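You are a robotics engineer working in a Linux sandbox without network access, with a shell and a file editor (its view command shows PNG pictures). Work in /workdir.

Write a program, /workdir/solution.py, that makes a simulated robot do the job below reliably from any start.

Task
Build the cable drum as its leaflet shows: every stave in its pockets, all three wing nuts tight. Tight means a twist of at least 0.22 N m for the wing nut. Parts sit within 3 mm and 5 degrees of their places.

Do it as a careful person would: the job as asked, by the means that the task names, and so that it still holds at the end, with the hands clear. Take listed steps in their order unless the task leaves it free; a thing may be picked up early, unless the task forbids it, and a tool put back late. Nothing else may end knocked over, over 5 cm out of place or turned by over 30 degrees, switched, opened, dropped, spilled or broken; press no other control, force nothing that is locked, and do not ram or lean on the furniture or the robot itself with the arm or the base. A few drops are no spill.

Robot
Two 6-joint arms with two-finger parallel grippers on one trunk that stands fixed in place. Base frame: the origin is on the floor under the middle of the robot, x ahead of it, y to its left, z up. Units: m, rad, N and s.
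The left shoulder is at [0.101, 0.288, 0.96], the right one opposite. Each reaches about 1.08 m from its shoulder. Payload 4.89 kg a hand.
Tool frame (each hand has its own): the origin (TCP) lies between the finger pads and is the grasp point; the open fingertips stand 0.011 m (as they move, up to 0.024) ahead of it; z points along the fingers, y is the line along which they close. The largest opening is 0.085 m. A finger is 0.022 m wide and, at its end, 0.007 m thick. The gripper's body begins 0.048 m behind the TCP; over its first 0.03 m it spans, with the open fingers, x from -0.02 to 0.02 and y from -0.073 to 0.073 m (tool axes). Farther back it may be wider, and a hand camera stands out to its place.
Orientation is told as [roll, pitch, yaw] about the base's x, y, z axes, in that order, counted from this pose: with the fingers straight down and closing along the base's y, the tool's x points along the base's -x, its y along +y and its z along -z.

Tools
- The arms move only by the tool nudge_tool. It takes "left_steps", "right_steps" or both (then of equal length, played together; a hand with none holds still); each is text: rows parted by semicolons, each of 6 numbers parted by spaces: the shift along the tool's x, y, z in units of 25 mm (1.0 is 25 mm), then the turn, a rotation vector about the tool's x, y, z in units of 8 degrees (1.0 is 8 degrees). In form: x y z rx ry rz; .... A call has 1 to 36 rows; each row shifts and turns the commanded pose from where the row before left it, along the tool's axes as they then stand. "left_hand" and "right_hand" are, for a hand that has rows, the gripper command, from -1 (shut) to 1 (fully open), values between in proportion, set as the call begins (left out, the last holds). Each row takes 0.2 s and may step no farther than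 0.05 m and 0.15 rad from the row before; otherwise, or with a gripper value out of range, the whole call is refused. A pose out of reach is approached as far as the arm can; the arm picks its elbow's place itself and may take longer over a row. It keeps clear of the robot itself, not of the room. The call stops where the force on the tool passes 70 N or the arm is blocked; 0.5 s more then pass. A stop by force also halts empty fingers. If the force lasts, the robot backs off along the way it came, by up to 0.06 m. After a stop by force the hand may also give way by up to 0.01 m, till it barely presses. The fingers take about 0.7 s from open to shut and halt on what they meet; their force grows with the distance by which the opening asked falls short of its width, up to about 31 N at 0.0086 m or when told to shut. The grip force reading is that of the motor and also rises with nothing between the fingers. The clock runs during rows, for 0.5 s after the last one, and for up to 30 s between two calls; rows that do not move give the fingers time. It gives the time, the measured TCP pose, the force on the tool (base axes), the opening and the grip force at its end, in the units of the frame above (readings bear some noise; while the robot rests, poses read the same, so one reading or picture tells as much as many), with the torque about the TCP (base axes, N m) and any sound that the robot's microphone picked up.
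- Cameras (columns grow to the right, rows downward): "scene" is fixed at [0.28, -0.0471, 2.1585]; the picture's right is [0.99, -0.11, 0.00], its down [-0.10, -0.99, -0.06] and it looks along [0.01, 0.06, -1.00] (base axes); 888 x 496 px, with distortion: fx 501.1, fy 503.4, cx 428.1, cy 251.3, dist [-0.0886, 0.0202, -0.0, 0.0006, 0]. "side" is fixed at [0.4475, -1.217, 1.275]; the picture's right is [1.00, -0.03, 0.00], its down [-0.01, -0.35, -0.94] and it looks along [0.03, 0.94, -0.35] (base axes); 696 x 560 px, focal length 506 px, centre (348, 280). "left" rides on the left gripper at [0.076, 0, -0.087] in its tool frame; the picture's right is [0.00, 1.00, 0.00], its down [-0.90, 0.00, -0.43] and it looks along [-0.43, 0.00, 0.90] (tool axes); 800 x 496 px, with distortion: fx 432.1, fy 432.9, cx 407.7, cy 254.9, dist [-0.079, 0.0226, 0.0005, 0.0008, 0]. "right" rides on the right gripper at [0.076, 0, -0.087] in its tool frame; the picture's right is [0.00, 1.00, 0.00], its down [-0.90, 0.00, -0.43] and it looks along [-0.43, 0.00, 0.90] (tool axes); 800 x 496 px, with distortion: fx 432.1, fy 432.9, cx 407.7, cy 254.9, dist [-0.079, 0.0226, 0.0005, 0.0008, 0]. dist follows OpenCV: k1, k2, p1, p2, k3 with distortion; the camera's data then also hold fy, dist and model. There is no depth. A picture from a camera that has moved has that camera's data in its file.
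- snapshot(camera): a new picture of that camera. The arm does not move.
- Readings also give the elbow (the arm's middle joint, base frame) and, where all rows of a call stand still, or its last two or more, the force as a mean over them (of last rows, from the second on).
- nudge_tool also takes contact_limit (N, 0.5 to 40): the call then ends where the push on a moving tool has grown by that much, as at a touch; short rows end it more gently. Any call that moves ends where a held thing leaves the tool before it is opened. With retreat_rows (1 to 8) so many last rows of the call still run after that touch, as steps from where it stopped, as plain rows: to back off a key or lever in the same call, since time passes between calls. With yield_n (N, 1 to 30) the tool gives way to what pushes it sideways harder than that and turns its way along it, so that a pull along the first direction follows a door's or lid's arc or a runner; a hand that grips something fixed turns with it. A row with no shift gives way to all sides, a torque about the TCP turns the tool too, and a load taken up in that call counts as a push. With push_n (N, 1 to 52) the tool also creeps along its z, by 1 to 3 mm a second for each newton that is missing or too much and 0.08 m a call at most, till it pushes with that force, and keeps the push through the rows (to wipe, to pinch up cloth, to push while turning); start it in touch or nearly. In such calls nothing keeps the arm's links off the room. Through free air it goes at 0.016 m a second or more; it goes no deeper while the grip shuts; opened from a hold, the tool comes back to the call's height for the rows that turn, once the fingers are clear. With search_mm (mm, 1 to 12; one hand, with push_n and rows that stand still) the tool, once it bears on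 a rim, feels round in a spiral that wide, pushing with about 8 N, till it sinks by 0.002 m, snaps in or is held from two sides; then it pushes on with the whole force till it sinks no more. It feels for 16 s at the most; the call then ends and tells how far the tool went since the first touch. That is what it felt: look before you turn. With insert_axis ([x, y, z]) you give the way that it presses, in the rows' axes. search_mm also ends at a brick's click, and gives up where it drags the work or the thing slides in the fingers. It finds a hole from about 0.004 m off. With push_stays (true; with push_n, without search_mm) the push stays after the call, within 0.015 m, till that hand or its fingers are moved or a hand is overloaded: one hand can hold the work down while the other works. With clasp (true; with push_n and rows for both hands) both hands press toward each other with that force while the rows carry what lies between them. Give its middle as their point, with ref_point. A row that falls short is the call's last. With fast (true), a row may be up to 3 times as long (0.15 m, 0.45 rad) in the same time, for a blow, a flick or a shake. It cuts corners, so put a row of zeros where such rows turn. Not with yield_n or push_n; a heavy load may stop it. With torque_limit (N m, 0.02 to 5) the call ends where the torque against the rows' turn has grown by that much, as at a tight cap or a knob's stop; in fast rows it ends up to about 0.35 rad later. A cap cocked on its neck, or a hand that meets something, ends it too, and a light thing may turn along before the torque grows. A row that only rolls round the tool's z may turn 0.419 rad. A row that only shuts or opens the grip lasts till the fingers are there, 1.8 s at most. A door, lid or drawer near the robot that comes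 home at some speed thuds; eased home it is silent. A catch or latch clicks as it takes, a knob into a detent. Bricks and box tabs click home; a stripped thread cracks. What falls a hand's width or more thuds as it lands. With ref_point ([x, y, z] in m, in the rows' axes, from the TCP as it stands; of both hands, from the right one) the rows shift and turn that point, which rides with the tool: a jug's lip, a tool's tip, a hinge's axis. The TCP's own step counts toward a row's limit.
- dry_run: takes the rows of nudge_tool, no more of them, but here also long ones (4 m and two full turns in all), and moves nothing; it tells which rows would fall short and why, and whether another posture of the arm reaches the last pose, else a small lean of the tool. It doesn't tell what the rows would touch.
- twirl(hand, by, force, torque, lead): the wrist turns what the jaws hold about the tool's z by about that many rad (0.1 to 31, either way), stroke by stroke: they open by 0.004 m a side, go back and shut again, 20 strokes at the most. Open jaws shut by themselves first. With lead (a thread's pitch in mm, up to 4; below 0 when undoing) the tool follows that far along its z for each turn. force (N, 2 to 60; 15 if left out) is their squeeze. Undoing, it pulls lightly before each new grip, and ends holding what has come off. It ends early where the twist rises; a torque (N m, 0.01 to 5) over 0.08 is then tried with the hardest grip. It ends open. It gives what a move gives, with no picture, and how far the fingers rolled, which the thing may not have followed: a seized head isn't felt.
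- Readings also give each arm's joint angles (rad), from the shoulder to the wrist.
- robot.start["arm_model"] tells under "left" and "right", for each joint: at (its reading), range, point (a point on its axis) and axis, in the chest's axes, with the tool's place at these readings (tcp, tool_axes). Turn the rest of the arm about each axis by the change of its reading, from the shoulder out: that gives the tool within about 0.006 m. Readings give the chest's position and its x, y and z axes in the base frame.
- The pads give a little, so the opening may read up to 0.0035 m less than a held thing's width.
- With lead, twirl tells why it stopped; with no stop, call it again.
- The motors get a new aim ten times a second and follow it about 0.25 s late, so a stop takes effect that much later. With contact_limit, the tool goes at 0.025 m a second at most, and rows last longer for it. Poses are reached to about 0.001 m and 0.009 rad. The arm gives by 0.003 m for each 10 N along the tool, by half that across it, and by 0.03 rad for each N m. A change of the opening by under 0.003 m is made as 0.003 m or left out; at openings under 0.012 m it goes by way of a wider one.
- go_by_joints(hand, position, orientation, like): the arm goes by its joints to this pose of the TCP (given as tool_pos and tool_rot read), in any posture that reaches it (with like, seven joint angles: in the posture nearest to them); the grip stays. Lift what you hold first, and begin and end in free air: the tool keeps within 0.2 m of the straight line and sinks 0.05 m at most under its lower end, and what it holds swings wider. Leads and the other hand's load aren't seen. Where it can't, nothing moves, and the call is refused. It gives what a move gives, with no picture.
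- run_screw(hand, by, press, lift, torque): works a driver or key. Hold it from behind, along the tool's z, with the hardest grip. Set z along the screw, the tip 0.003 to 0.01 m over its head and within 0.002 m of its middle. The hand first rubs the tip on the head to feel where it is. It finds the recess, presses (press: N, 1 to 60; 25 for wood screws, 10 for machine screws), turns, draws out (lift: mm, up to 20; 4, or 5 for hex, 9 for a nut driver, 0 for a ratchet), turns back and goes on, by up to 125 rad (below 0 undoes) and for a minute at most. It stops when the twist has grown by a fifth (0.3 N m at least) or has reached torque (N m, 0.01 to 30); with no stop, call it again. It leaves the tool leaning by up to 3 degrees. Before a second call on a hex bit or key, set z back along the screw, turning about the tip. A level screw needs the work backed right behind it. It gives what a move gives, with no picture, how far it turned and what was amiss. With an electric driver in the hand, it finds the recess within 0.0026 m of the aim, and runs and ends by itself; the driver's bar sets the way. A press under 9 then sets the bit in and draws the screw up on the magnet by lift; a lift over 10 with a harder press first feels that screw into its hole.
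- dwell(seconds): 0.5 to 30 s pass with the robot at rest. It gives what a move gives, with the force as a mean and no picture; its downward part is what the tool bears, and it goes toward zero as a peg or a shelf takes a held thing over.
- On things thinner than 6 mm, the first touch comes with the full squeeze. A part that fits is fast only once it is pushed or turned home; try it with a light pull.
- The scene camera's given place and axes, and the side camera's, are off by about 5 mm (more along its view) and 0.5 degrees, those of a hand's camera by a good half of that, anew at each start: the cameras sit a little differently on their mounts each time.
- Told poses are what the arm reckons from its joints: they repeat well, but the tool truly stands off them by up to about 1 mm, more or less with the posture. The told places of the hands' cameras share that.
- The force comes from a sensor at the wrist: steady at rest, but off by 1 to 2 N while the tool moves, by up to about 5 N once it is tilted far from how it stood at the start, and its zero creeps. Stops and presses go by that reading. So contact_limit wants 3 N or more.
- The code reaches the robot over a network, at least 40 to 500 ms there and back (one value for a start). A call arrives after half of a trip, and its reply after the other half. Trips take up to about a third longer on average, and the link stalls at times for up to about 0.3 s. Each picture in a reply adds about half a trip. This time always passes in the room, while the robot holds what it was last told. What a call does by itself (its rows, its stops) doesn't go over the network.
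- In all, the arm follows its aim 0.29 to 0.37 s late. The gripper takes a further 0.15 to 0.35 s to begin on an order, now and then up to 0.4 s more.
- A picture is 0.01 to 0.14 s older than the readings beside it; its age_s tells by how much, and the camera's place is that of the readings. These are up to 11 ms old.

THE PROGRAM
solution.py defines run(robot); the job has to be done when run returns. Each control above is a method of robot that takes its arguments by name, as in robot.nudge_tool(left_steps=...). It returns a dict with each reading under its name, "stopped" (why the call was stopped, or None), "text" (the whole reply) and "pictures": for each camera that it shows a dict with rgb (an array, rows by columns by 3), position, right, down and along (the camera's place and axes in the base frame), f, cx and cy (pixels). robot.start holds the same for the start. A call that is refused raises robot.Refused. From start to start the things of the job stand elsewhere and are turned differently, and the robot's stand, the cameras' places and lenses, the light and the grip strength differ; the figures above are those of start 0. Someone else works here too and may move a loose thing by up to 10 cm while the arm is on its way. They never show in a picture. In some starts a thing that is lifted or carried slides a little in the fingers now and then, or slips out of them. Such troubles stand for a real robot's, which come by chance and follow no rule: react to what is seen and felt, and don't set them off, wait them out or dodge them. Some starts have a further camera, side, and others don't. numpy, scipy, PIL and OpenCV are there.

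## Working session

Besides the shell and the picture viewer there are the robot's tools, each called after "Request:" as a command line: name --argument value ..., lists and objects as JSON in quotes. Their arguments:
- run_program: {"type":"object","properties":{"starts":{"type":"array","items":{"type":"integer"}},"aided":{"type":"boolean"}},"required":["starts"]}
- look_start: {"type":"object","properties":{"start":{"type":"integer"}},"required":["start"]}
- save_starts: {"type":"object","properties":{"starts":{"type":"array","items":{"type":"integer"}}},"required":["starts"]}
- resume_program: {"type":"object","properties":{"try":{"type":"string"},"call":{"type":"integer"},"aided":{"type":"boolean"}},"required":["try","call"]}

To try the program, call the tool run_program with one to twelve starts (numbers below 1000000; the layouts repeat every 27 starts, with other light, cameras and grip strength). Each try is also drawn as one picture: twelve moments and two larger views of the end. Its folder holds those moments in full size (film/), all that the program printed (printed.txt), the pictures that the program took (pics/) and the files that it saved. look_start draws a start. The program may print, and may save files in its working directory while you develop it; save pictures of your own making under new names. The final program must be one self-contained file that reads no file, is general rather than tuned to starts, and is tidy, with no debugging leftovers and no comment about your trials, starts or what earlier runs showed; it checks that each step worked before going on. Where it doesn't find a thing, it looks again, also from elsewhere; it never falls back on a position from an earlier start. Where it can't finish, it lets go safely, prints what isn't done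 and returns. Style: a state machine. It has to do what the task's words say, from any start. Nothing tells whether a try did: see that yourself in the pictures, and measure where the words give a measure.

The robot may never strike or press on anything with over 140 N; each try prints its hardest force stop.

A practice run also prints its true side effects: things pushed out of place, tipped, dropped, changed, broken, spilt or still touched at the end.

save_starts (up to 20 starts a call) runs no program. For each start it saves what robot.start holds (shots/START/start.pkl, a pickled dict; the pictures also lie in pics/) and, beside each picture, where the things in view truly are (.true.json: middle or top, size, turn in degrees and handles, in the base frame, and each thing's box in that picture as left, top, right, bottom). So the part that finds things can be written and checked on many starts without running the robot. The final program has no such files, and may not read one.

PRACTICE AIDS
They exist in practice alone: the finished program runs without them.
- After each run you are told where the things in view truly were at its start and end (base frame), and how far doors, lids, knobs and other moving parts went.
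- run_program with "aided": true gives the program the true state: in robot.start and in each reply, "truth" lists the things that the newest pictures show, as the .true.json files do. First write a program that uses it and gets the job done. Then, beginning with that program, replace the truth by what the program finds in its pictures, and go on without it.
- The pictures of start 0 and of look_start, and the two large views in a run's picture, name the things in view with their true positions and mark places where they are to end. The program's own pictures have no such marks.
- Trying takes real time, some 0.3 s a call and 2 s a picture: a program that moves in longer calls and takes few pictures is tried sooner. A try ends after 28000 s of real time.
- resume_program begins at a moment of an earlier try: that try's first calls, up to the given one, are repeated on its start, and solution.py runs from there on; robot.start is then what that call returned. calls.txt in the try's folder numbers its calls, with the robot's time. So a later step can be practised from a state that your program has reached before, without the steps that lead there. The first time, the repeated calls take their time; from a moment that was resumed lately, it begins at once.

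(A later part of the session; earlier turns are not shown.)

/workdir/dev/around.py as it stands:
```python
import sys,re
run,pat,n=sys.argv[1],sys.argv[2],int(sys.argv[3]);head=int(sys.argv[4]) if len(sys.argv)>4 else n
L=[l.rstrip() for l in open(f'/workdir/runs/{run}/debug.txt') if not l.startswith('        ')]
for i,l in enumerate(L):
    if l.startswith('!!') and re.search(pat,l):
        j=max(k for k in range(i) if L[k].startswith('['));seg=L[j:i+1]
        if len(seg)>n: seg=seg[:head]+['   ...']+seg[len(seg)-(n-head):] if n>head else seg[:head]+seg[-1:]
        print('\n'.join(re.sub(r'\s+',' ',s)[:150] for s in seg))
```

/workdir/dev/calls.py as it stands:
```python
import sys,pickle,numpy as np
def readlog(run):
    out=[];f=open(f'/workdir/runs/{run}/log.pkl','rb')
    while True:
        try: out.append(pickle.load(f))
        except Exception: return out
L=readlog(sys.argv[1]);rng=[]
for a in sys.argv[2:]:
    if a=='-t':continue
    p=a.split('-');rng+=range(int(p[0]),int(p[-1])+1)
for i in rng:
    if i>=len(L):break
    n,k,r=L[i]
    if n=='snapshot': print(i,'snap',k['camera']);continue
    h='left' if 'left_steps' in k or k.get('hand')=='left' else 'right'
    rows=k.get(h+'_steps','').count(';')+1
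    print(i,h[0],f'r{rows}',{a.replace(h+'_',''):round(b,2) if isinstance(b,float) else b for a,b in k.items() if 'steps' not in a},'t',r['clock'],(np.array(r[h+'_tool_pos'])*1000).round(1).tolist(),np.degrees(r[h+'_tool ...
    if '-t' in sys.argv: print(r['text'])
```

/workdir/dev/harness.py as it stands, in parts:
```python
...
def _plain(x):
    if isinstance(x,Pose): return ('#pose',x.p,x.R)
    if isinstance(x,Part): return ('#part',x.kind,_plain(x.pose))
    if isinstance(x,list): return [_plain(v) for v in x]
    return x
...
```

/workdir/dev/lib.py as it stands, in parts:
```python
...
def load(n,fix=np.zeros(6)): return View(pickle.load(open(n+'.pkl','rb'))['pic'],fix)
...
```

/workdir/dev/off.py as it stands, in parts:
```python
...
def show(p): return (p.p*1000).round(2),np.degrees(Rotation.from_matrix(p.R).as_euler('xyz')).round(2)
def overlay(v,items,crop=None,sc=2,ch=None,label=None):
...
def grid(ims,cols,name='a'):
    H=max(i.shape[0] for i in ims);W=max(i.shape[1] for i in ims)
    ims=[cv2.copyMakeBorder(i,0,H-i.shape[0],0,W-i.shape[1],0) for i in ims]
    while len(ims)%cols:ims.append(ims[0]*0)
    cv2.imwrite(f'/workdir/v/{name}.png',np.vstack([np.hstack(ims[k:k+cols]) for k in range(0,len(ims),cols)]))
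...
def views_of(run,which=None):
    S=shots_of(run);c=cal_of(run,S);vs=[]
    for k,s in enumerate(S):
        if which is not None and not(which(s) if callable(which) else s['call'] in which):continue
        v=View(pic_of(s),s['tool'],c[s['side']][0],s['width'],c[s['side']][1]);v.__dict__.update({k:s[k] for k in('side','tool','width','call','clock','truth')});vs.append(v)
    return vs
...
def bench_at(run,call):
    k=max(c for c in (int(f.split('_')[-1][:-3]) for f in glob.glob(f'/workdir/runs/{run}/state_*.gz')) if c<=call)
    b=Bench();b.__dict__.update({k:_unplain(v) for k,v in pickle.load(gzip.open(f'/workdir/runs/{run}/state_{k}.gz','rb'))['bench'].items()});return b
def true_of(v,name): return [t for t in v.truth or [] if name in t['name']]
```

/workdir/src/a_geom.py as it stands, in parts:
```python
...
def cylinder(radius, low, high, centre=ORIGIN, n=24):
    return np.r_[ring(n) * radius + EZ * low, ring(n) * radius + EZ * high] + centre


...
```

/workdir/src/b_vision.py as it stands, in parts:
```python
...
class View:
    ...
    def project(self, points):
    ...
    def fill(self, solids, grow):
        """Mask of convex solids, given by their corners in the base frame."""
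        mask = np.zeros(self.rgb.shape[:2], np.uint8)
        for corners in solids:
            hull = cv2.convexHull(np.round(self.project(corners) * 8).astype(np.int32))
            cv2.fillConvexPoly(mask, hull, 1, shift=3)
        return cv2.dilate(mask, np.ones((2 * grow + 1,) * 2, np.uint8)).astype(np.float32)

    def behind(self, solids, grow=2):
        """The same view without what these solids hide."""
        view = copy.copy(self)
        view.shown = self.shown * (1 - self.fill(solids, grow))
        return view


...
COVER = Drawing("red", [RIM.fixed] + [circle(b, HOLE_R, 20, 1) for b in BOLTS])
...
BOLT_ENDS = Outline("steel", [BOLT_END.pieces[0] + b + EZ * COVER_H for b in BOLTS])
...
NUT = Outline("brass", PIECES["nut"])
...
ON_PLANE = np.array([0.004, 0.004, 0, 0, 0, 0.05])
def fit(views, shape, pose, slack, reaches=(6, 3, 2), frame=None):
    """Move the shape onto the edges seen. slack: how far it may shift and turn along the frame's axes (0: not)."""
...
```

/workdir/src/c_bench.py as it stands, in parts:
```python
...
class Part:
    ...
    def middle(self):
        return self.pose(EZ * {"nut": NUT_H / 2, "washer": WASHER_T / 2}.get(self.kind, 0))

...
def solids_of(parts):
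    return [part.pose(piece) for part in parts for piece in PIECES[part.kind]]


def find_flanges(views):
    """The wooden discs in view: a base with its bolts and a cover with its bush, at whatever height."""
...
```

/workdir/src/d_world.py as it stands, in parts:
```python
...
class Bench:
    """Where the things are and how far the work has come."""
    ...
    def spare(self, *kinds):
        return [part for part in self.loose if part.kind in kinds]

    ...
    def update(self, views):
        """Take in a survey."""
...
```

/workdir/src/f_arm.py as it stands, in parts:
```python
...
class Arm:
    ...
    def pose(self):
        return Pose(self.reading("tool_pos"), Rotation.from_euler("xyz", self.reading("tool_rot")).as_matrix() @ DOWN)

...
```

```bash
cd /workdir; cat > /tmp/a.py <<'E'
exec(open('dev/off.py').read())
run='012_start3'
V=views_of(run,lambda s:185<=s['call']<=203)
b=bench_at(run,186)
print(b.covered,show(b.base.pose),show(b.cover.pose))
v=V[0];print(v.call,true_of(v,'flange'))
f=fit([v],COVER,b.cover.pose,ON_PLANE * (1, 1, 0, 0, 0, 0.2), (9, 5, 2));print(show(f.pose),f.support,f.count)
print({k:show(p) for k,p in find_flanges(V[1:]).items()})
ims=[overlay(v,[(COVER,b.cover.pose)],sc=0.75,label=v.call) for v in V]
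grid(ims,3)
E
python3 /tmp/a.py
```

```text
True (array([745.75, -11.51, 754.54]), array([ 0.  ,  0.  , 42.06])) (array([745.75, -11.51, 853.54]), array([ 0.  ,  0.  , 42.06]))
186 [{'name': 'bolted drum flange', 'centre': [0.746, -0.012, 0.806], 'size': [0.25, 0.25, 0.132], 'yaw': 72.0, 'tilt': 0, 'foot_top_z': [0.74, 0.872]}, {'name': 'bushed drum flange', 'centre': [0.746, -0.013, 0.854], 'size': [0.25, 0.25, 0.031], 'yaw': -48.0, 'tilt': 0, 'foot_top_z': [0.839, 0.87]}]
(array([745.65, -11.81, 853.54]), array([ 0.  ,  0.  , 41.91])) 0.2956521739130435 34
{}
```

View /workdir/v/a.png

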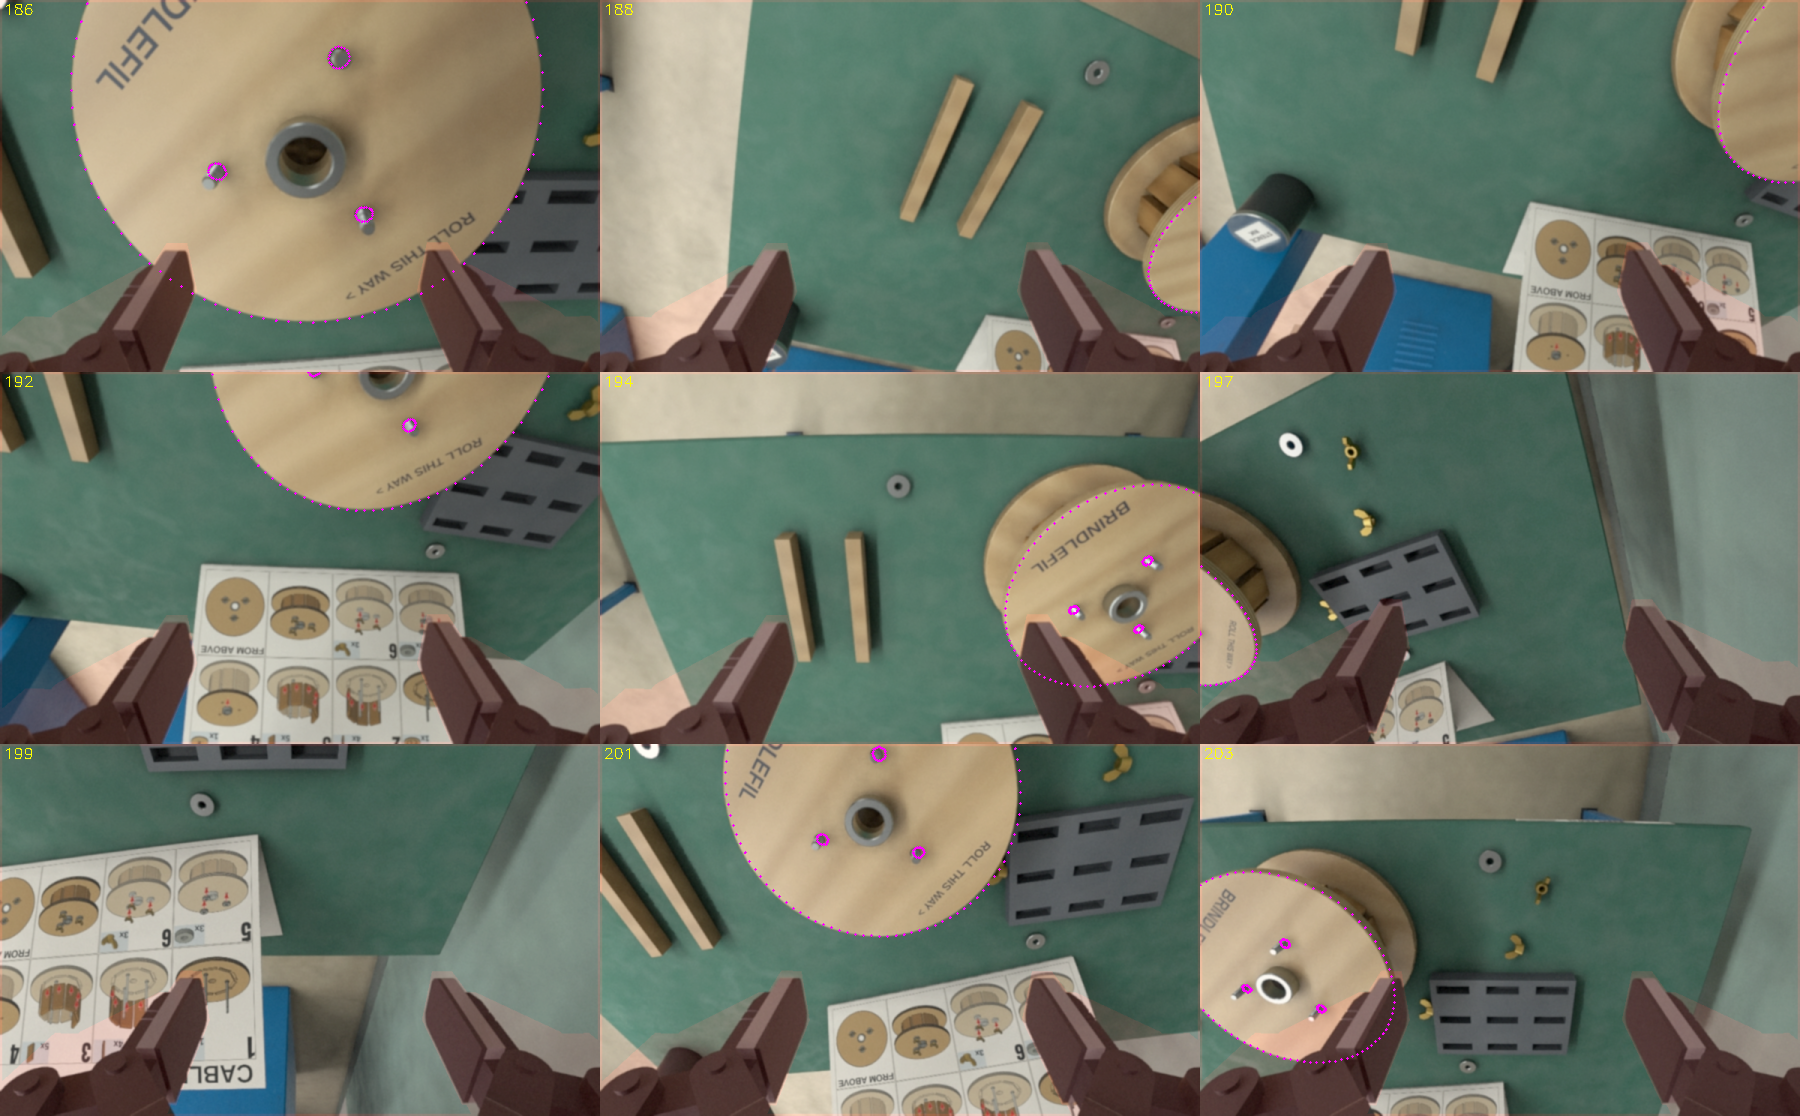

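```bash
cd /workdir; cat > /tmp/a.py <<'E'
exec(open('dev/off.py').read())
ims=[]
for run,rng in (('012_start4',(238,260)),('012_start12',(113,135)),('012_start11',(78,100)),('012_start5',(177,200)),('010_start1',(128,175))):
    V=[v for v in views_of(run,lambda s:rng[0]<=s['call']<=rng[1] and s['width']>0.084)]
    if not V: print(run,'none');continue
    b=bench_at(run,rng[0])
    V=sorted(V,key=lambda v:np.linalg.norm(v.project(b.base.middle+[0.04,0.1,0.05])-[400,200]))[:2]
    for v in V:
        c=v.project(b.base.middle+[0.04,0.08,0.05]);x0=int(np.clip(c[0]-250,0,300));y0=int(np.clip(c[1]-170,0,156))
        ims.append(overlay(v,[],crop=(x0,y0,x0+500,y0+340),sc=1,label=f'{run} {v.call}'))
        r=(v.rgb[...,2]+1)/(v.rgb[...,0]+1)
        ims.append(cv2.applyColorMap(np.clip((r-0.2)/0.7*255,0,255).astype(np.uint8),cv2.COLORMAP_TURBO)[y0:y0+340,x0:x0+500])
grid(ims,4)
E
python3 /tmp/a.py
```

```text
010_start1 none
```

View /workdir/v/a.png

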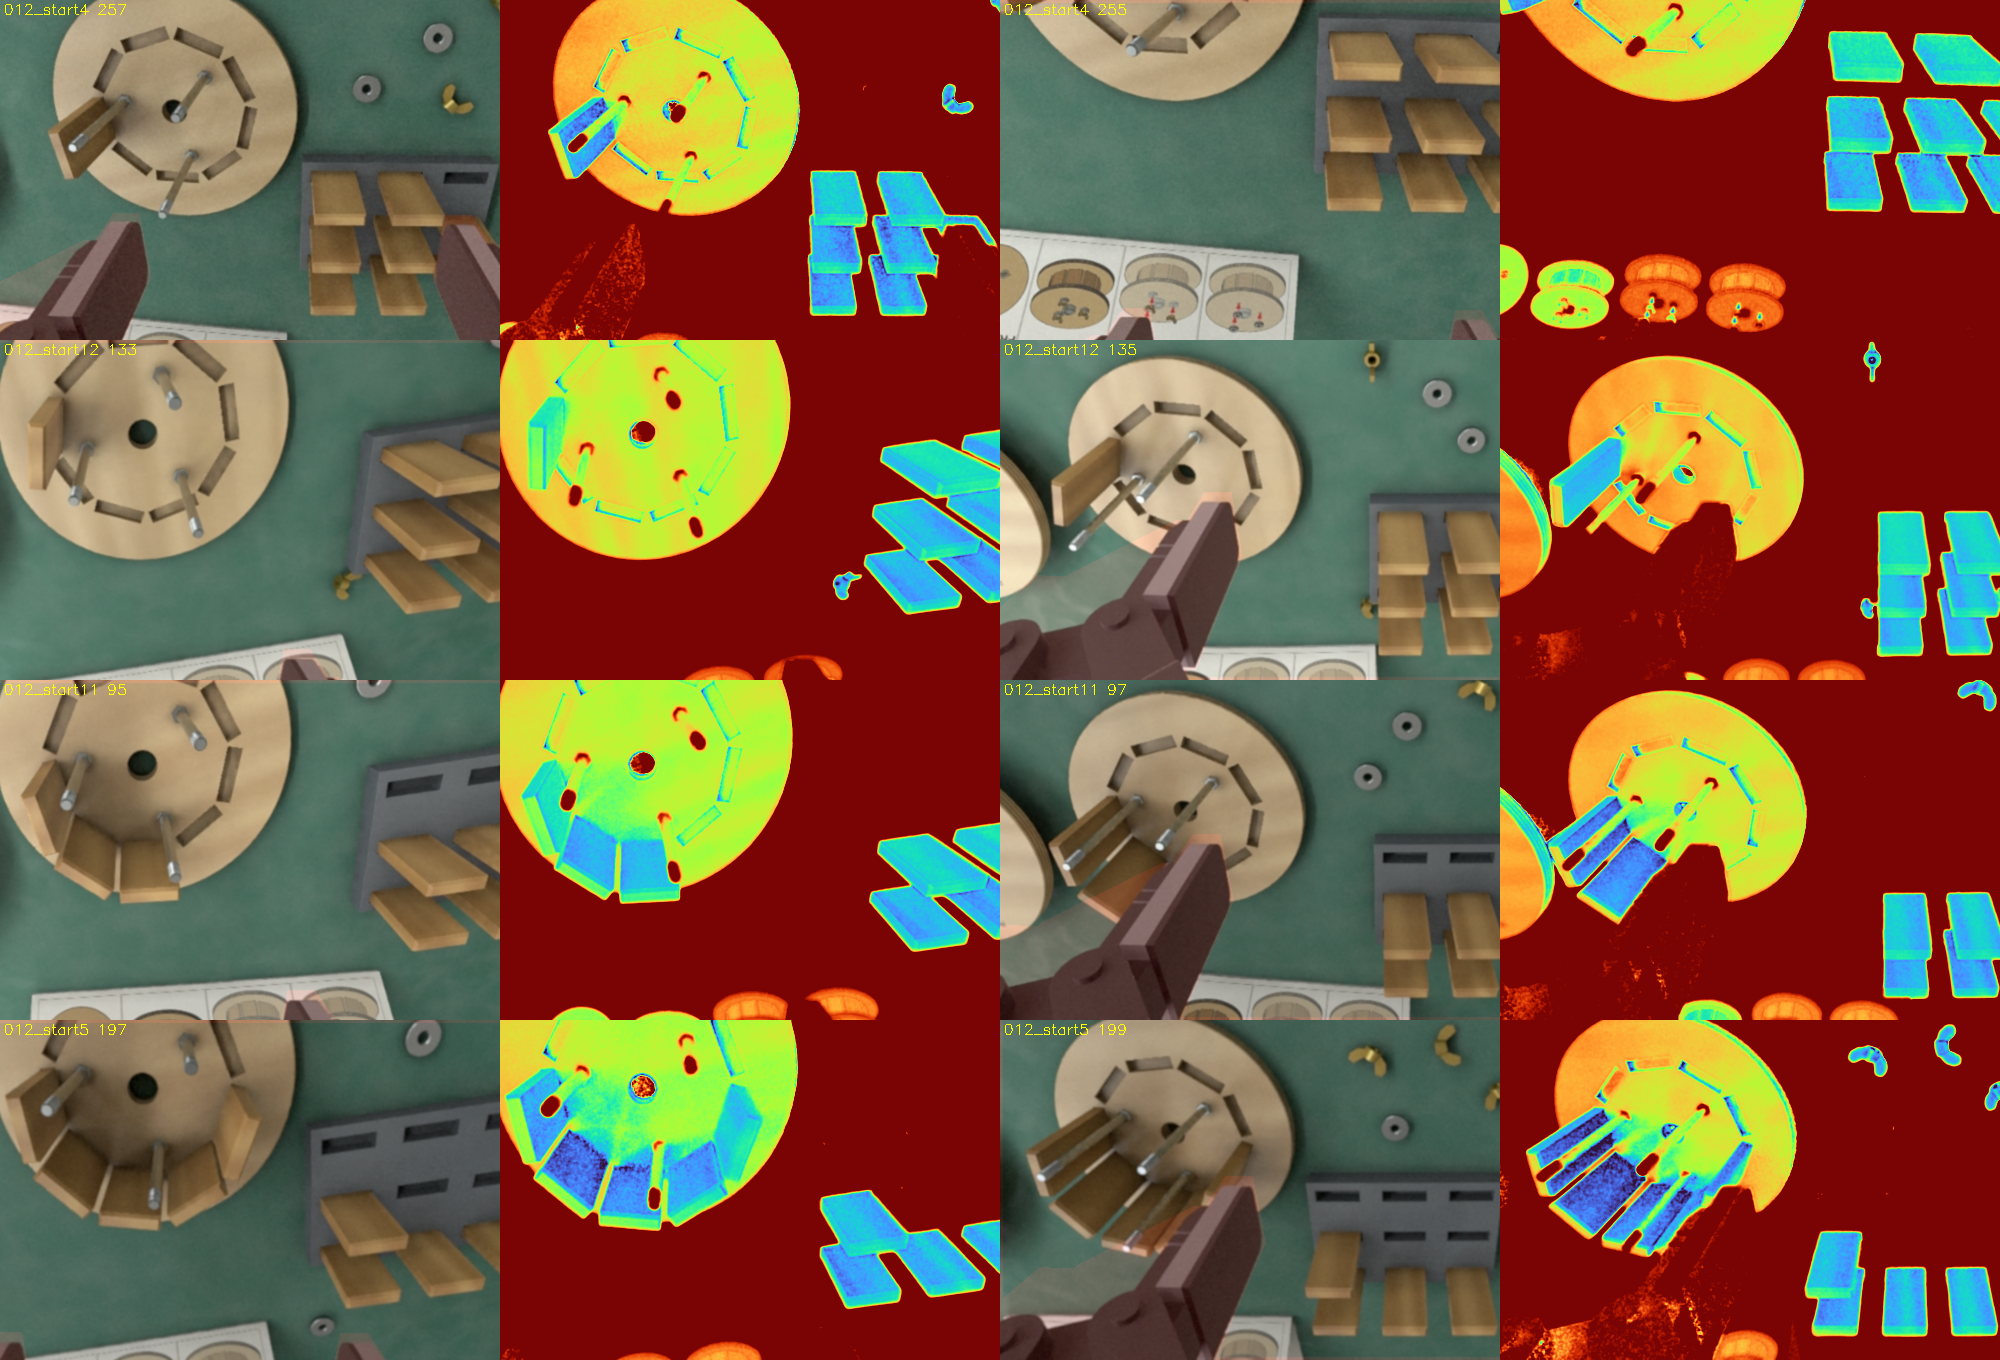

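```bash
cd /workdir; cat > /tmp/a.py <<'E'
exec(open('dev/off.py').read())
for s in range(1,13):
    run=f'009_start{s}';V=views_of(run);b=Bench();b.update(V)
    pickle.dump({k:_plain(v) for k,v in b.__dict__.items()},gzip.open(f'runs/{run}/bench.gz','wb',1))
    o=[]
    for h in('left','right'):
        st=[];fl=[]
        for v in V:
            if v.side!=h: continue
            r=(v.rgb[...,2]+1)/(v.rgb[...,0]+1)
            m=cv2.erode(v.fill(solids_of(b.spare('stave')),0),np.ones((5,5)))*v.shown;st.append(r[m>0])
            m=cv2.erode(v.fill([b.base.pose(cylinder(0.12,-0.001,0))],0),np.ones((5,5)))*v.behind(solids_of(b.loose)+solids_of([b.base])[1:]+[b.base.pose(cylinder(0.088,-0.001,0))]).shown;fl.append(r[m>0])
        st,fl=np.concatenate(st),np.concatenate(fl)
        o.append(f"{h[0]} stave {np.percentile(st,[5,50,95]).round(2) if len(st) else '-'} flange {np.percentile(fl,[2,50,95]).round(2)}")
    print(s,*o,[len(b.spare(k)) for k in('stave','washer','nut')],round(b.z,4))
E
python3 /tmp/a.py
```

```text
1 l stave [0.34 0.41 0.62] flange [0.62 0.69 0.73] r stave [0.3  0.38 0.77] flange [0.56 0.6  0.64] [9, 3, 3] 0.7396
2 l stave [0.32 0.4  0.59] flange [0.58 0.65 0.68] r stave [0.28 0.36 0.94] flange [0.53 0.57 0.6 ] [9, 3, 3] 0.7398
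3 l stave [0.32 0.4  0.62] flange [0.58 0.66 0.69] r stave [0.3  0.37 0.73] flange [0.54 0.58 0.61] [9, 3, 3] 0.7408
4 l stave [0.32 0.4  0.58] flange [0.57 0.66 0.7 ] r stave [0.32 0.38 0.96] flange [0.55 0.59 0.62] [9, 3, 3] 0.7392
5 l stave [0.3  0.39 0.57] flange [0.58 0.65 0.7 ] r stave [0.27 0.36 0.97] flange [0.53 0.58 0.62] [9, 3, 3] 0.7397
6 l stave [0.32 0.4  0.61] flange [0.58 0.66 0.69] r stave [0.32 0.38 0.94] flange [0.54 0.57 0.6 ] [9, 3, 3] 0.7399
7 l stave [0.35 0.41 0.59] flange [0.58 0.66 0.69] r stave [0.31 0.38 0.87] flange [0.54 0.59 0.62] [9, 3, 3] 0.7397
8 l stave [0.34 0.41 0.64] flange [0.59 0.67 0.71] r stave [0.29 0.37 0.9 ] flange [0.54 0.59 0.62] [9, 3, 3] 0.7392
9 l stave [0.33 0.41 0.64] flange [0.6  0.66 0.69] r stave [0.32 0.38 0.89] flange [0.55 0.59 0.62] [9, 3, 3] 0.7393
10 l stave [0.33 0.4  0.57] flange [0.59 0.67 0.71] r stave [0.31 0.37 0.85] flange [0.55 0.59 0.62] [9, 3, 3] 0.7396
11 l stave [0.34 0.4  0.61] flange [0.56 0.63 0.68] r stave [0.33 0.38 1.01] flange [0.54 0.57 0.61] [9, 3, 3] 0.7399
12 l stave [0.35 0.41 0.68] flange [0.59 0.66 0.7 ] r stave [0.32 0.37 0.94] flange [0.53 0.57 0.6 ] [9, 3, 3] 0.7392
```

```bash
cd /workdir; cat > /tmp/a.py <<'E'
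exec(open('dev/off.py').read())
ims=[]
for run,c in (('012_start3',343),('012_start3',381),('012_start8',34),('012_start8',300),('012_start8',505),('012_start10',382)):
    v=views_of(run,[c])[0];b=bench_at(run,c)
    print(run,c,[(t['centre'],t['yaw'],t['tilt']) for t in true_of(v,'nut')],'| believed',[(p.middle.round(3).tolist(),p.upright) for p in b.spare('nut')])
    ims.append(overlay(v,[(NUT,p.pose) for p in b.spare('nut')]+([(BOLT_ENDS,b.base.pose)] if b.covered else []),sc=0.8,label=f'{run} {c}'))
grid(ims,3)
E
python3 /tmp/a.py; python3 dev/around.py 012_start3 'nut is not' 14;python3 dev/around.py 012_start8 'nut is not|bolt is not|jams|no nut' 14; python3 dev/around.py 012_start10 'missed|slipped off' 16
```

```text
012_start3 343 [([0.784, 0.021, 0.872], 81.0, 0), ([0.867, 0.117, 0.748], -9.0, 90)] | believed [([0.866, 0.116, 0.748], np.False_), ([0.744, 0.252, 0.748], np.False_)]
012_start3 381 [([0.784, 0.021, 0.872], 81.0, 0), ([0.867, 0.117, 0.748], -9.0, 90)] | believed [([0.866, 0.116, 0.748], np.False_), ([0.746, 0.251, 0.748], np.False_)]
012_start8 34 [([0.674, 0.251, 0.75], 68.0, 0), ([0.705, 0.349, 0.748], -20.0, 90)] | believed [([0.706, 0.35, 0.748], np.False_), ([0.609, 0.044, 0.748], np.False_), ([0.674, 0.25, 0.75], np.True_)]
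012_start8 300 [([0.674, 0.251, 0.75], 68.0, 0), ([0.705, 0.349, 0.748], -20.0, 90)] | believed [([0.706, 0.35, 0.748], np.False_), ([0.675, 0.251, 0.75], np.True_), ([0.635, 0.186, 0.75], np.True_)]
012_start8 505 [([0.713, 0.039, 0.872], 160.0, 0), ([0.705, 0.349, 0.748], -20.0, 90)] | believed [([0.706, 0.349, 0.748], np.False_)]
012_start10 382 [([0.751, 0.047, 0.872], -176.0, 0), ([0.72, 0.341, 0.748], -179.0, 90)] | believed [([0.946, 0.386, 0.747], np.False_), ([0.719, 0.342, 0.747], np.False_)]
[341] STAGE t 676.2 real 1163 left nut [750.7 260.7 747.5] grasp [738.3 244.1 766.3] [-180. 30. -126.8] goal [744. 252. 739.5] [ 0. 0. 67.5]
 [343] track refit d [-0.4 -0.6 0. ] ang 0.5 sup 0.42 33
!! [343] STAGE: the nut is not where it was
[379] STAGE t 735.3 real 1241 left nut [753.5 258.5 747.5] grasp [735.6 241.5 764. ] [180. -50. 43.5] goal [744. 252. 739.5] [0. 0. 0.]
 [381] track refit d [-1.8 1.9 0. ] ang 6.5 sup 0.43 33
!! [381] STAGE: the nut is not where it was
[31] STAGE t 66.9 real 107 right nut [599.9 48.4 747.6] grasp [618.2 38.7 766.3] [180. 30. -28.] goal [632. 166. 739.6] [ 0. 0. 90.]
 [34] track refit d [-0.7 -0.5 0. ] ang 0.0 sup 0.22 18
!! [34] STAGE: the nut is not where it was
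[291] SET_WASHER t 579.2 real 869 left washer [878.2 400.1 739.6] grasp [878.2 400.1 764.9] [180. 0. -30.]
 [293] track refit d [-0.2 -0. 0. ] ang 0.0 sup 0.90 61
 [293] refit washer moved [-0.2 -0. 0. ] to [878. 400. 739.6] [ 0. 0. 22.5]
 [294] feel False off [0.7 0.2 0.1] F [-0.1, -0.7, 0.6] w 0.0396 load
 [300] track check_load d [-0.3 -0.9 0.1] ang 0.1 sup 0.58 29
 [300] track check_load d [0.1 0.5 0.2] ang 6.1 sup 0.56 29
 [300] held [-0.3 -0. 25.5] [179.9 0.1 -52.5]
 [300] track find_bolt d [-0.1 0.6 0. ] ang 0.0 sup 0.33 10
!! [300] SET_WASHER: the bolt is not where it was
[392] START_NUT t 819.8 real 1309 left nut [675. 252.2 739.6] grasp [675. 252.2 767.5] [180. 0. 159.3]
 [394] track refit d [-0.3 0.3 0. ] ang 0.6 sup 0.99 68
 [394] refit nut moved [-0.3 -1.7 0. ] to [674.7 250.5 739.6] [ 0. 0. -111.3]
 [395] feel False off [ 0.3 -0.1 0.5] F [-0.1, -0.7, 0.9] w 0.0484 load
 [399] track check_load d [-0.1 0.3 -0.1] ang 0.8 sup 0.99 70
 [399] held [-0.2 -0.2 28.6] [-179.4 0.1 -90.5]
 [399] track find_bolt d [-0.6 0.4 0. ] ang 0.0 sup 0.58 37
 [399] tip [-1.3 0.7 0. ]
 [403] feel True off [0.7 0.1 6. ] F [0.1, -0.4, 1.7] w 0.0376 load [720.9 39. 871.6]
 [407] feel True off [-0.4 0.1 3. ] F [0.3, -0.6, 1.6] w 0.0376 load [717.1 36.6 868.6]
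!! [408] START_NUT: the nut jams on the bolt
[466] TIGHTEN_NUT t 962.4 real 1558
 [467] track find_nut d [1.4 2.2 3.3] ang 3.9 sup 0.74 50
 [467] nut on bolt [2.4 6.5 0.8] [ 0. 0. 91.7]
 [469] feel False off [-0.4 -1.3 0.7] F [-0.1, 0.0, 0.6] w 0.048 load
 [472] turn 3.19 False roll 2.80 twist 0.02 F [6.0, -2.1, -0.3] w 0.0376 [714.4 36.1 896. ]
 [477] turn 3.14 False roll 2.79 twist 0.06 F [-5.6, 5.2, 2.8] w 0.0376 [712.1 39.3 895.9]
 [479] turn 3.15 False roll 2.80 twist 0.02 F [1.1, 3.9, 0.6] w 0.0376 [714.4 39.5 895.7]
 [481] turn 3.14 False roll 2.80 twist 0.04 F [1.6, 4.3, 0.6] w 0.0379 [714.5 39.2 895.6]
 [484] turn 3.14 False roll 2.80 twist 0.02 F [1.1, 3.9, 0.7] w 0.0379 [714.4 39.2 896.1]
 [486] turn 3.14 False roll 2.80 twist 0.04 F [0.8, 3.8, 0.8] w 0.0379 [714.5 39.2 896.2]
 [488] turn 3.14 False roll 2.80 twist 0.03 F [1.2, 3.5, 0.4] w 0.0379 [714.3 39.2 896.1]
 [490] turn 3.14 False roll 2.80 twist 0.03 F [1.1, 3.8, 0.7] w 0.0379 [714.5 39.1 896.3]
 [493] turn 3.14 False roll 2.80 twist 0.05 F [4.5, 5.4, 0.1] w 0.0379 [714.6 39.1 895.8]
 [495] turn 3.14 False roll 2.80 twist 0.03 F [1.8, 4.2, 0.5] w 0.0379 [714. 38.8 896.1]
!! [505] TIGHTEN_NUT: no nut is seen on the bolt
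[248] STAGE t 505.5 real 853 left nut [643.1 250.7 747. ] grasp [639.5 230.3 765.7] [-180. 30. -99.8] goal [642. 240. 739.] [ 0. 0. 67.5]
 [250] track refit d [ 0.2 -1.1 0. ] ang 2.9 sup 0.46 37
 [250] refit nut moved [ 2.2 -0.1 0. ] to [645.2 250.5 747. ] [ 90. 0. -12.7]
 [251] feel False off [ 0.2 -0.6 0.3] F [0.1, 1.5, -0.5] w 0.0503 load
!! [252] STAGE: the fingers missed the nut
[309] TIGHTEN_NUT t 630.5 real 1074
 [310] track find_nut d [ 0.3 -0.1 0.6] ang 0.5 sup 1.00 67
 [310] nut on bolt [-1.6 -0.9 2.6] [ 0. 0. 97.9]
 [312] feel False off [-1.3 0. -0.9] F [0.1, 0.3, 0.2] w 0.0473 load
 [314] turn 3.26 False roll 2.80 twist 0.01 F [5.4, -0.4, -0.5] w 0.0376 [753.4 47.4 895.9]
 [316] turn 3.14 False roll 2.80 twist 0.04 F [4.8, 0.5, -0.5] w 0.0376 [753. 47.2 895.5]
 [319] turn 3.14 False roll 2.80 twist 0.04 F [3.5, 1.3, 0.2] w 0.0376 [753.3 47.2 895.8]
 [321] turn 3.14 False roll 2.80 twist 0.03 F [4.6, 0.3, -0.2] w 0.0381 [752.9 47.1 895.3]
 [323] turn 3.14 False roll 2.80 twist 0.04 F [5.2, 2.1, -0.5] w 0.0381 [753. 47.2 895.6]
 [325] turn 3.14 False roll 2.80 twist 0.02 F [5.1, 0.6, -0.2] w 0.0381 [752.9 47.2 895.4]
 [327] turn 3.14 False roll 2.81 twist 0.02 F [4.4, 1.1, -0.2] w 0.0381 [752.9 47. 895.6]
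 [329] turn 3.14 False roll 2.80 twist 0.02 F [4.4, 1.0, -0.3] w 0.0381 [752.9 47.3 895.7]
 [331] turn 3.14 False roll 2.79 twist 0.02 F [4.6, 0.9, 0.0] w 0.0381 [752.9 47.1 895.4]
 [333] turn 3.15 False roll 2.80 twist 0.05 F [4.1, 1.7, 0.0] w 0.0381 [752.9 47.4 895.6]
 [335] turn 3.14 True roll 1.12 twist -0.23 F [1.4, -0.6, 0.0] w 0.0381 [752.2 47.7 895.4]
 [336] turn 0.15 False roll 1.24 twist 0.26 F [0.6, 0.4, -0.3] w 0.0381 [752.3 47.8 895.3]
!! [344] TIGHTEN_NUT: the fingers slipped off the wings
```

View /workdir/v/a.png

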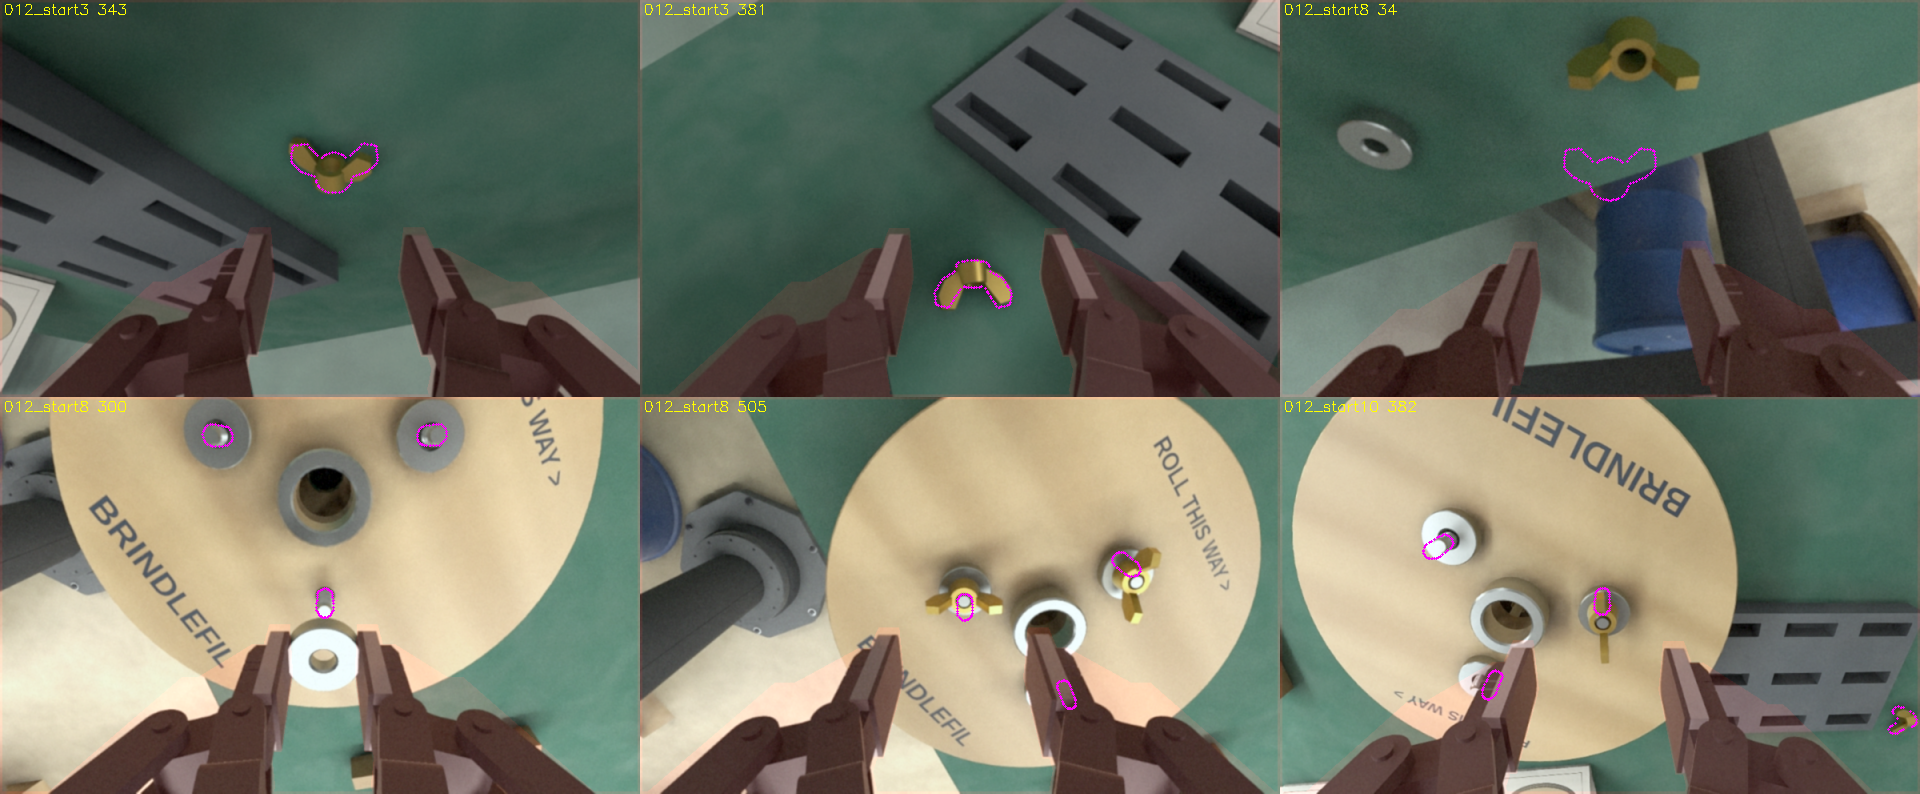

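```bash
cd /workdir; python3 dev/calls.py 012_start10 333-344 | cut -c1-220; python3 dev/calls.py 012_start8 404-412 | cut -c1-330;  python3 dev/calls.py 012_start11 434-436 | cut -c1-330; python3 dev/calls.py 012_start8 495-504 | cut -c1-220; for s in 3 8 10 11; do python3 - <<E
import pickle
f=open('runs/012_start$s/log.pkl','rb');m=0
while True:
    try: n,k,r=pickle.load(f)
    except Exception: break
    m=max(m,r.get('left_finger_force',0))
print($s,m)
E
done
```

```text
333 l r9 {'hand': -1.0, 'torque_limit': 0.25} t 704.9 [752.9, 47.4, 895.6] [0.1, 0.0, -179.0] F [4.1, 1.7, 0.0] T [-0.26, -0.12, 0.05] w 0.0381 30.3  
334 l r9 {'hand': 0.13} t 708.3 [751.2, 46.7, 895.5] [-0.1, 0.1, 1.0] F [-0.1, -0.1, -0.2] T [-0.02, -0.01, -0.01] w 0.0476 0.1  
335 l r9 {'hand': -1.0, 'torque_limit': 0.25} t 710.7 [752.2, 47.7, 895.4] [-0.3, 0.1, -82.7] F [1.4, -0.6, 0.0] T [0.01, 0.12, -0.23] w 0.0381 29.6 stopped in row 6 (left hand): the torque grew by the amount asked; the 
336 l r1 {} t 711.7 [752.3, 47.8, 895.3] [-0.5, 0.0, -89.7] F [0.6, 0.4, -0.3] T [-0.09, 0.12, 0.26] w 0.0381 29.7  
337 l r1 {} t 712.8 [752.4, 47.9, 895.1] [-0.5, -0.1, -98.3] F [1.1, 0.1, -0.5] T [-0.05, 0.08, 0.26] w 0.0381 28.7  
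338 l r1 {} t 714.7 [752.6, 48.1, 894.5] [-0.2, -0.2, -107.3] F [0.3, 0.2, 0.1] T [-0.06, 0.02, 0.08] w 0.0376 27.3  
339 l r1 {} t 715.8 [752.7, 48.0, 894.8] [-0.2, -0.2, -116.3] F [0.2, 0.2, 0.0] T [-0.03, 0.05, -0.04] w 0.0367 24.5  
340 l r1 {} t 717.5 [752.7, 48.1, 895.2] [0.0, -0.1, -125.1] F [2.3, -0.9, -0.1] T [-0.03, -0.09, -0.19] w 0.0343 24.0  
341 l r1 {} t 719.2 [751.4, 48.0, 896.4] [-0.2, 0.0, -133.4] F [-2.4, 1.6, 0.1] T [0.05, 0.04, -0.02] w 0.0041 26.4  
342 l r9 {'hand': 0.13} t 723.7 [752.3, 48.4, 895.6] [0.0, 0.1, 46.5] F [-0.1, 0.4, -0.3] T [-0.06, 0.0, 0.0] w 0.0485 0.0  
343 l r2 {} t 724.9 [751.2, 46.6, 895.5] [0.0, 0.0, 46.5] F [0.1, 0.8, 0.2] T [-0.14, 0.03, 0.0] w 0.0485 0.1  
344 l r11 {'hand': -1.0, 'torque_limit': 0.25} t 727.5 [750.4, 47.4, 895.7] [0.4, 0.1, 3.2] F [-0.1, 2.0, 0.1] T [-0.17, 0.05, -0.25] w 0.0041 27.0 stopped in row 4 (left hand): the torque grew by the amount asked; the c
404 l r2 {} t 843.6 [720.7, 39.2, 903.2] [0.3, 0.8, 135.2] F [0.2, 0.0, 0.9] T [0.0, 0.06, 0.0] w 0.0376 45.0  
405 l r2 {} t 844.8 [717.2, 36.3, 903.0] [-0.1, 0.6, 135.7] F [-0.1, 0.2, -0.2] T [-0.02, 0.02, 0.02] w 0.0376 45.5  
406 l r2 {} t 846.1 [717.2, 36.4, 903.0] [-0.1, 0.6, 135.7] F [-0.7, 0.1, 0.0] T [0.01, -0.06, 0.02] w 0.0376 44.7  
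407 l r6 {'contact_limit': 4} t 847.9 [717.2, 36.7, 897.2] [0.6, 0.3, 135.7] F [0.3, -0.6, 1.6] T [0.06, 0.09, 0.03] w 0.0376 43.9 stopped in row 5 (left hand): the force on the tool changed by as much as was asked; the commanded pose now lies on the row's line, as far along as the tool got 
408 l r36 {'torque_limit': 0.15} t 849.0 [717.2, 36.8, 897.2] [0.5, 0.5, 135.6] F [-0.1, -0.9, 1.6] T [0.12, -0.01, -0.02] w 0.0376 44.5 stopped in row 2 (left hand): the torque grew by the amount asked; the commanded pose is now the measured one 
409 l r5 {} t 850.8 [717.2, 36.9, 942.6] [0.5, 0.4, 135.7] F [-0.4, -0.2, -0.8] T [0.04, -0.02, -0.01] w 0.0376 44.7  
410 l r25 {} t 856.6 [675.0, 250.0, 813.0] [0.1, 0.7, -21.5] F [0.5, -0.4, 1.1] T [0.08, 0.08, 0.03] w 0.0376 44.7  
411 snap left
412 l r4 {} t 858.7 [675.2, 250.2, 780.0] [0.0, 1.7, -21.5] F [-0.5, -0.6, 0.5] T [0.1, -0.06, 0.03] w 0.0376 45.2  
434 l r6 {'contact_limit': 4} t 805.5 [733.6, 68.8, 896.3] [-0.4, 1.1, 145.9] F [-0.1, 0.3, 0.2] T [-0.02, -0.05, -0.01] w 0.0371 39.3 stopped in row 6 (left hand): the force on the tool changed by as much as was asked; the commanded pose now lies on the row's line, as far along as the tool got 
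435 l r36 {'torque_limit': 0.15} t 808.5 [733.9, 68.1, 896.2] [-0.5, 0.9, 103.7] F [0.3, 0.1, 0.5] T [-0.15, -0.11, 0.01] w 0.0371 39.7 stopped in row 8 (left hand): the torque grew by the amount asked; the commanded pose is now the measured one 
436 l r5 {} t 810.3 [734.2, 68.5, 941.2] [-0.4, 0.9, 104.1] F [-0.2, 0.2, -1.3] T [-0.02, -0.02, -0.01] w 0.0371 38.6  
495 l r9 {'hand': -1.0, 'torque_limit': 0.25} t 1042.9 [714.0, 38.8, 896.1] [0.2, 0.2, 179.4] F [1.8, 4.2, 0.5] T [-0.14, -0.01, 0.03] w 0.0379 44.5  
496 l r9 {'hand': 0.13} t 1046.3 [712.3, 37.1, 896.1] [0.1, -0.2, -0.5] F [0.2, -0.1, 1.2] T [-0.01, 0.06, 0.02] w 0.0484 0.1  
497 l r2 {} t 1047.6 [713.7, 37.7, 896.2] [-0.3, 0.0, -0.7] F [-0.1, -0.5, 0.5] T [0.07, -0.01, 0.01] w 0.0484 0.0  
498 l r2 {} t 1048.8 [713.4, 36.4, 897.2] [0.2, 0.2, -0.7] F [-0.3, -0.5, 0.7] T [0.05, -0.03, 0.0] w 0.0484 0.1  
499 l r2 {} t 1050.1 [712.8, 37.8, 896.2] [0.1, 0.2, -0.7] F [0.5, -0.5, 1.0] T [0.07, 0.08, 0.0] w 0.0484 0.1  
500 l r9 {'hand': -1.0, 'torque_limit': 0.25} t 1052.9 [713.3, 38.9, 896.5] [0.3, 0.2, -93.2] F [0.8, -0.5, 0.3] T [0.16, 0.07, -0.24] w 0.0379 44.4 stopped in row 6 (left hand): the torque grew by the amount asked; the 
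501 l r1 {} t 1053.9 [713.3, 38.9, 896.5] [0.3, 0.2, -101.0] F [1.2, -1.1, 0.8] T [0.15, 0.18, 0.29] w 0.0379 44.8  
502 l r1 {} t 1055.0 [713.4, 38.9, 896.7] [0.3, 0.2, -109.4] F [-0.2, -1.0, 1.5] T [0.16, -0.01, 0.31] w 0.0376 44.2  
503 l r1 {'hand': 0.12} t 1056.4 [713.3, 38.9, 896.8] [0.3, 0.2, -110.1] F [-0.1, -0.9, 1.1] T [0.14, 0.02, 0.01] w 0.0475 0.0  
504 l r5 {} t 1058.3 [713.2, 39.0, 942.1] [0.3, 0.2, -110.1] F [-0.1, -0.7, 0.5] T [0.09, 0.01, -0.01] w 0.0475 0.2  
3 30.4
8 45.6
10 30.6
11 41.5
```

```bash
cd /workdir; sed 's/  */ /g' runs/012_start3/debug.txt | grep -v '^ [a-z]' | cut -c1-170 | awk '/^\[328\]/{f=1} f' | head -14; cat > /tmp/a.py <<'E'
exec(open('dev/off.py').read())
ims=[]
for v in views_of('012_start3',lambda s:330<=s['call']<=381):
    c=v.project(np.array([0.748,0.255,0.748]))
    if 60<c[0]<740 and 60<c[1]<436 and v.shown[int(c[1]),int(c[0])]>0:
        print(v.call,[(t['centre'],t['yaw'],t['tilt'],t['foot_top_z']) for t in true_of(v,'nut') if abs(t['centre'][1]-0.255)<0.05])
        r=int(0.035*432/np.linalg.norm(v.camera.p-[0.748,0.255,0.748]))
        ims.append(cv2.resize(overlay(v,[],crop=(c[0]-r,c[1]-r,c[0]+r,c[1]+r),sc=3,label=v.call),(300,300)))
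grid(ims,6)
E
python3 /tmp/a.py
```

```text
[328] STAGE t 653.9 real 1135 left nut [759.3 261.4 747.5] grasp [756.7 251.2 765.3] [-180. 0. 165.7] goal [750.3 260.4 747.5] [ 90. 0. -36.8]
 [330] track refit d [-0.1 0.3 0. ] ang 0.2 sup 0.74 53
 [330] refit nut moved [ 0.9 -0.7 0. ] to [760.2 260.7 747.5] [ 90. 0. -14.5]
 [331] feel False off [-0.6 0.4 0.6] F [-0.7, -0.5, 0.9] w 0.0328 load 
 [336] track check_load d [-0.2 -1.2 0.1] ang 1.4 sup 0.91 49
 [336] held [-0.2 9.4 17.4] [-90.1 0.7 178.7]
 [338] feel True off [0.3 0.2 2.9] F [0.0, 0.1, 1.1] w 0.0185 load [750.7 260.7 747.5]
[341] STAGE t 676.2 real 1163 left nut [750.7 260.7 747.5] grasp [738.3 244.1 766.3] [-180. 30. -126.8] goal [744. 252. 739.5] [ 0. 0. 67.5]
 [343] track refit d [-0.4 -0.6 0. ] ang 0.5 sup 0.42 33
!! [343] STAGE: the nut is not where it was
[343] RECOVER t 681.6 real 1169
!! [363] SURVEY: a flange is not in sight
[363] RECOVER t 712.4 real 1207
 [379] drum [744.4 -12.6 754.5] [ 0. 0. 48.]
330 []
336 []
343 []
357 []
363 []
373 []
379 []
381 []
```

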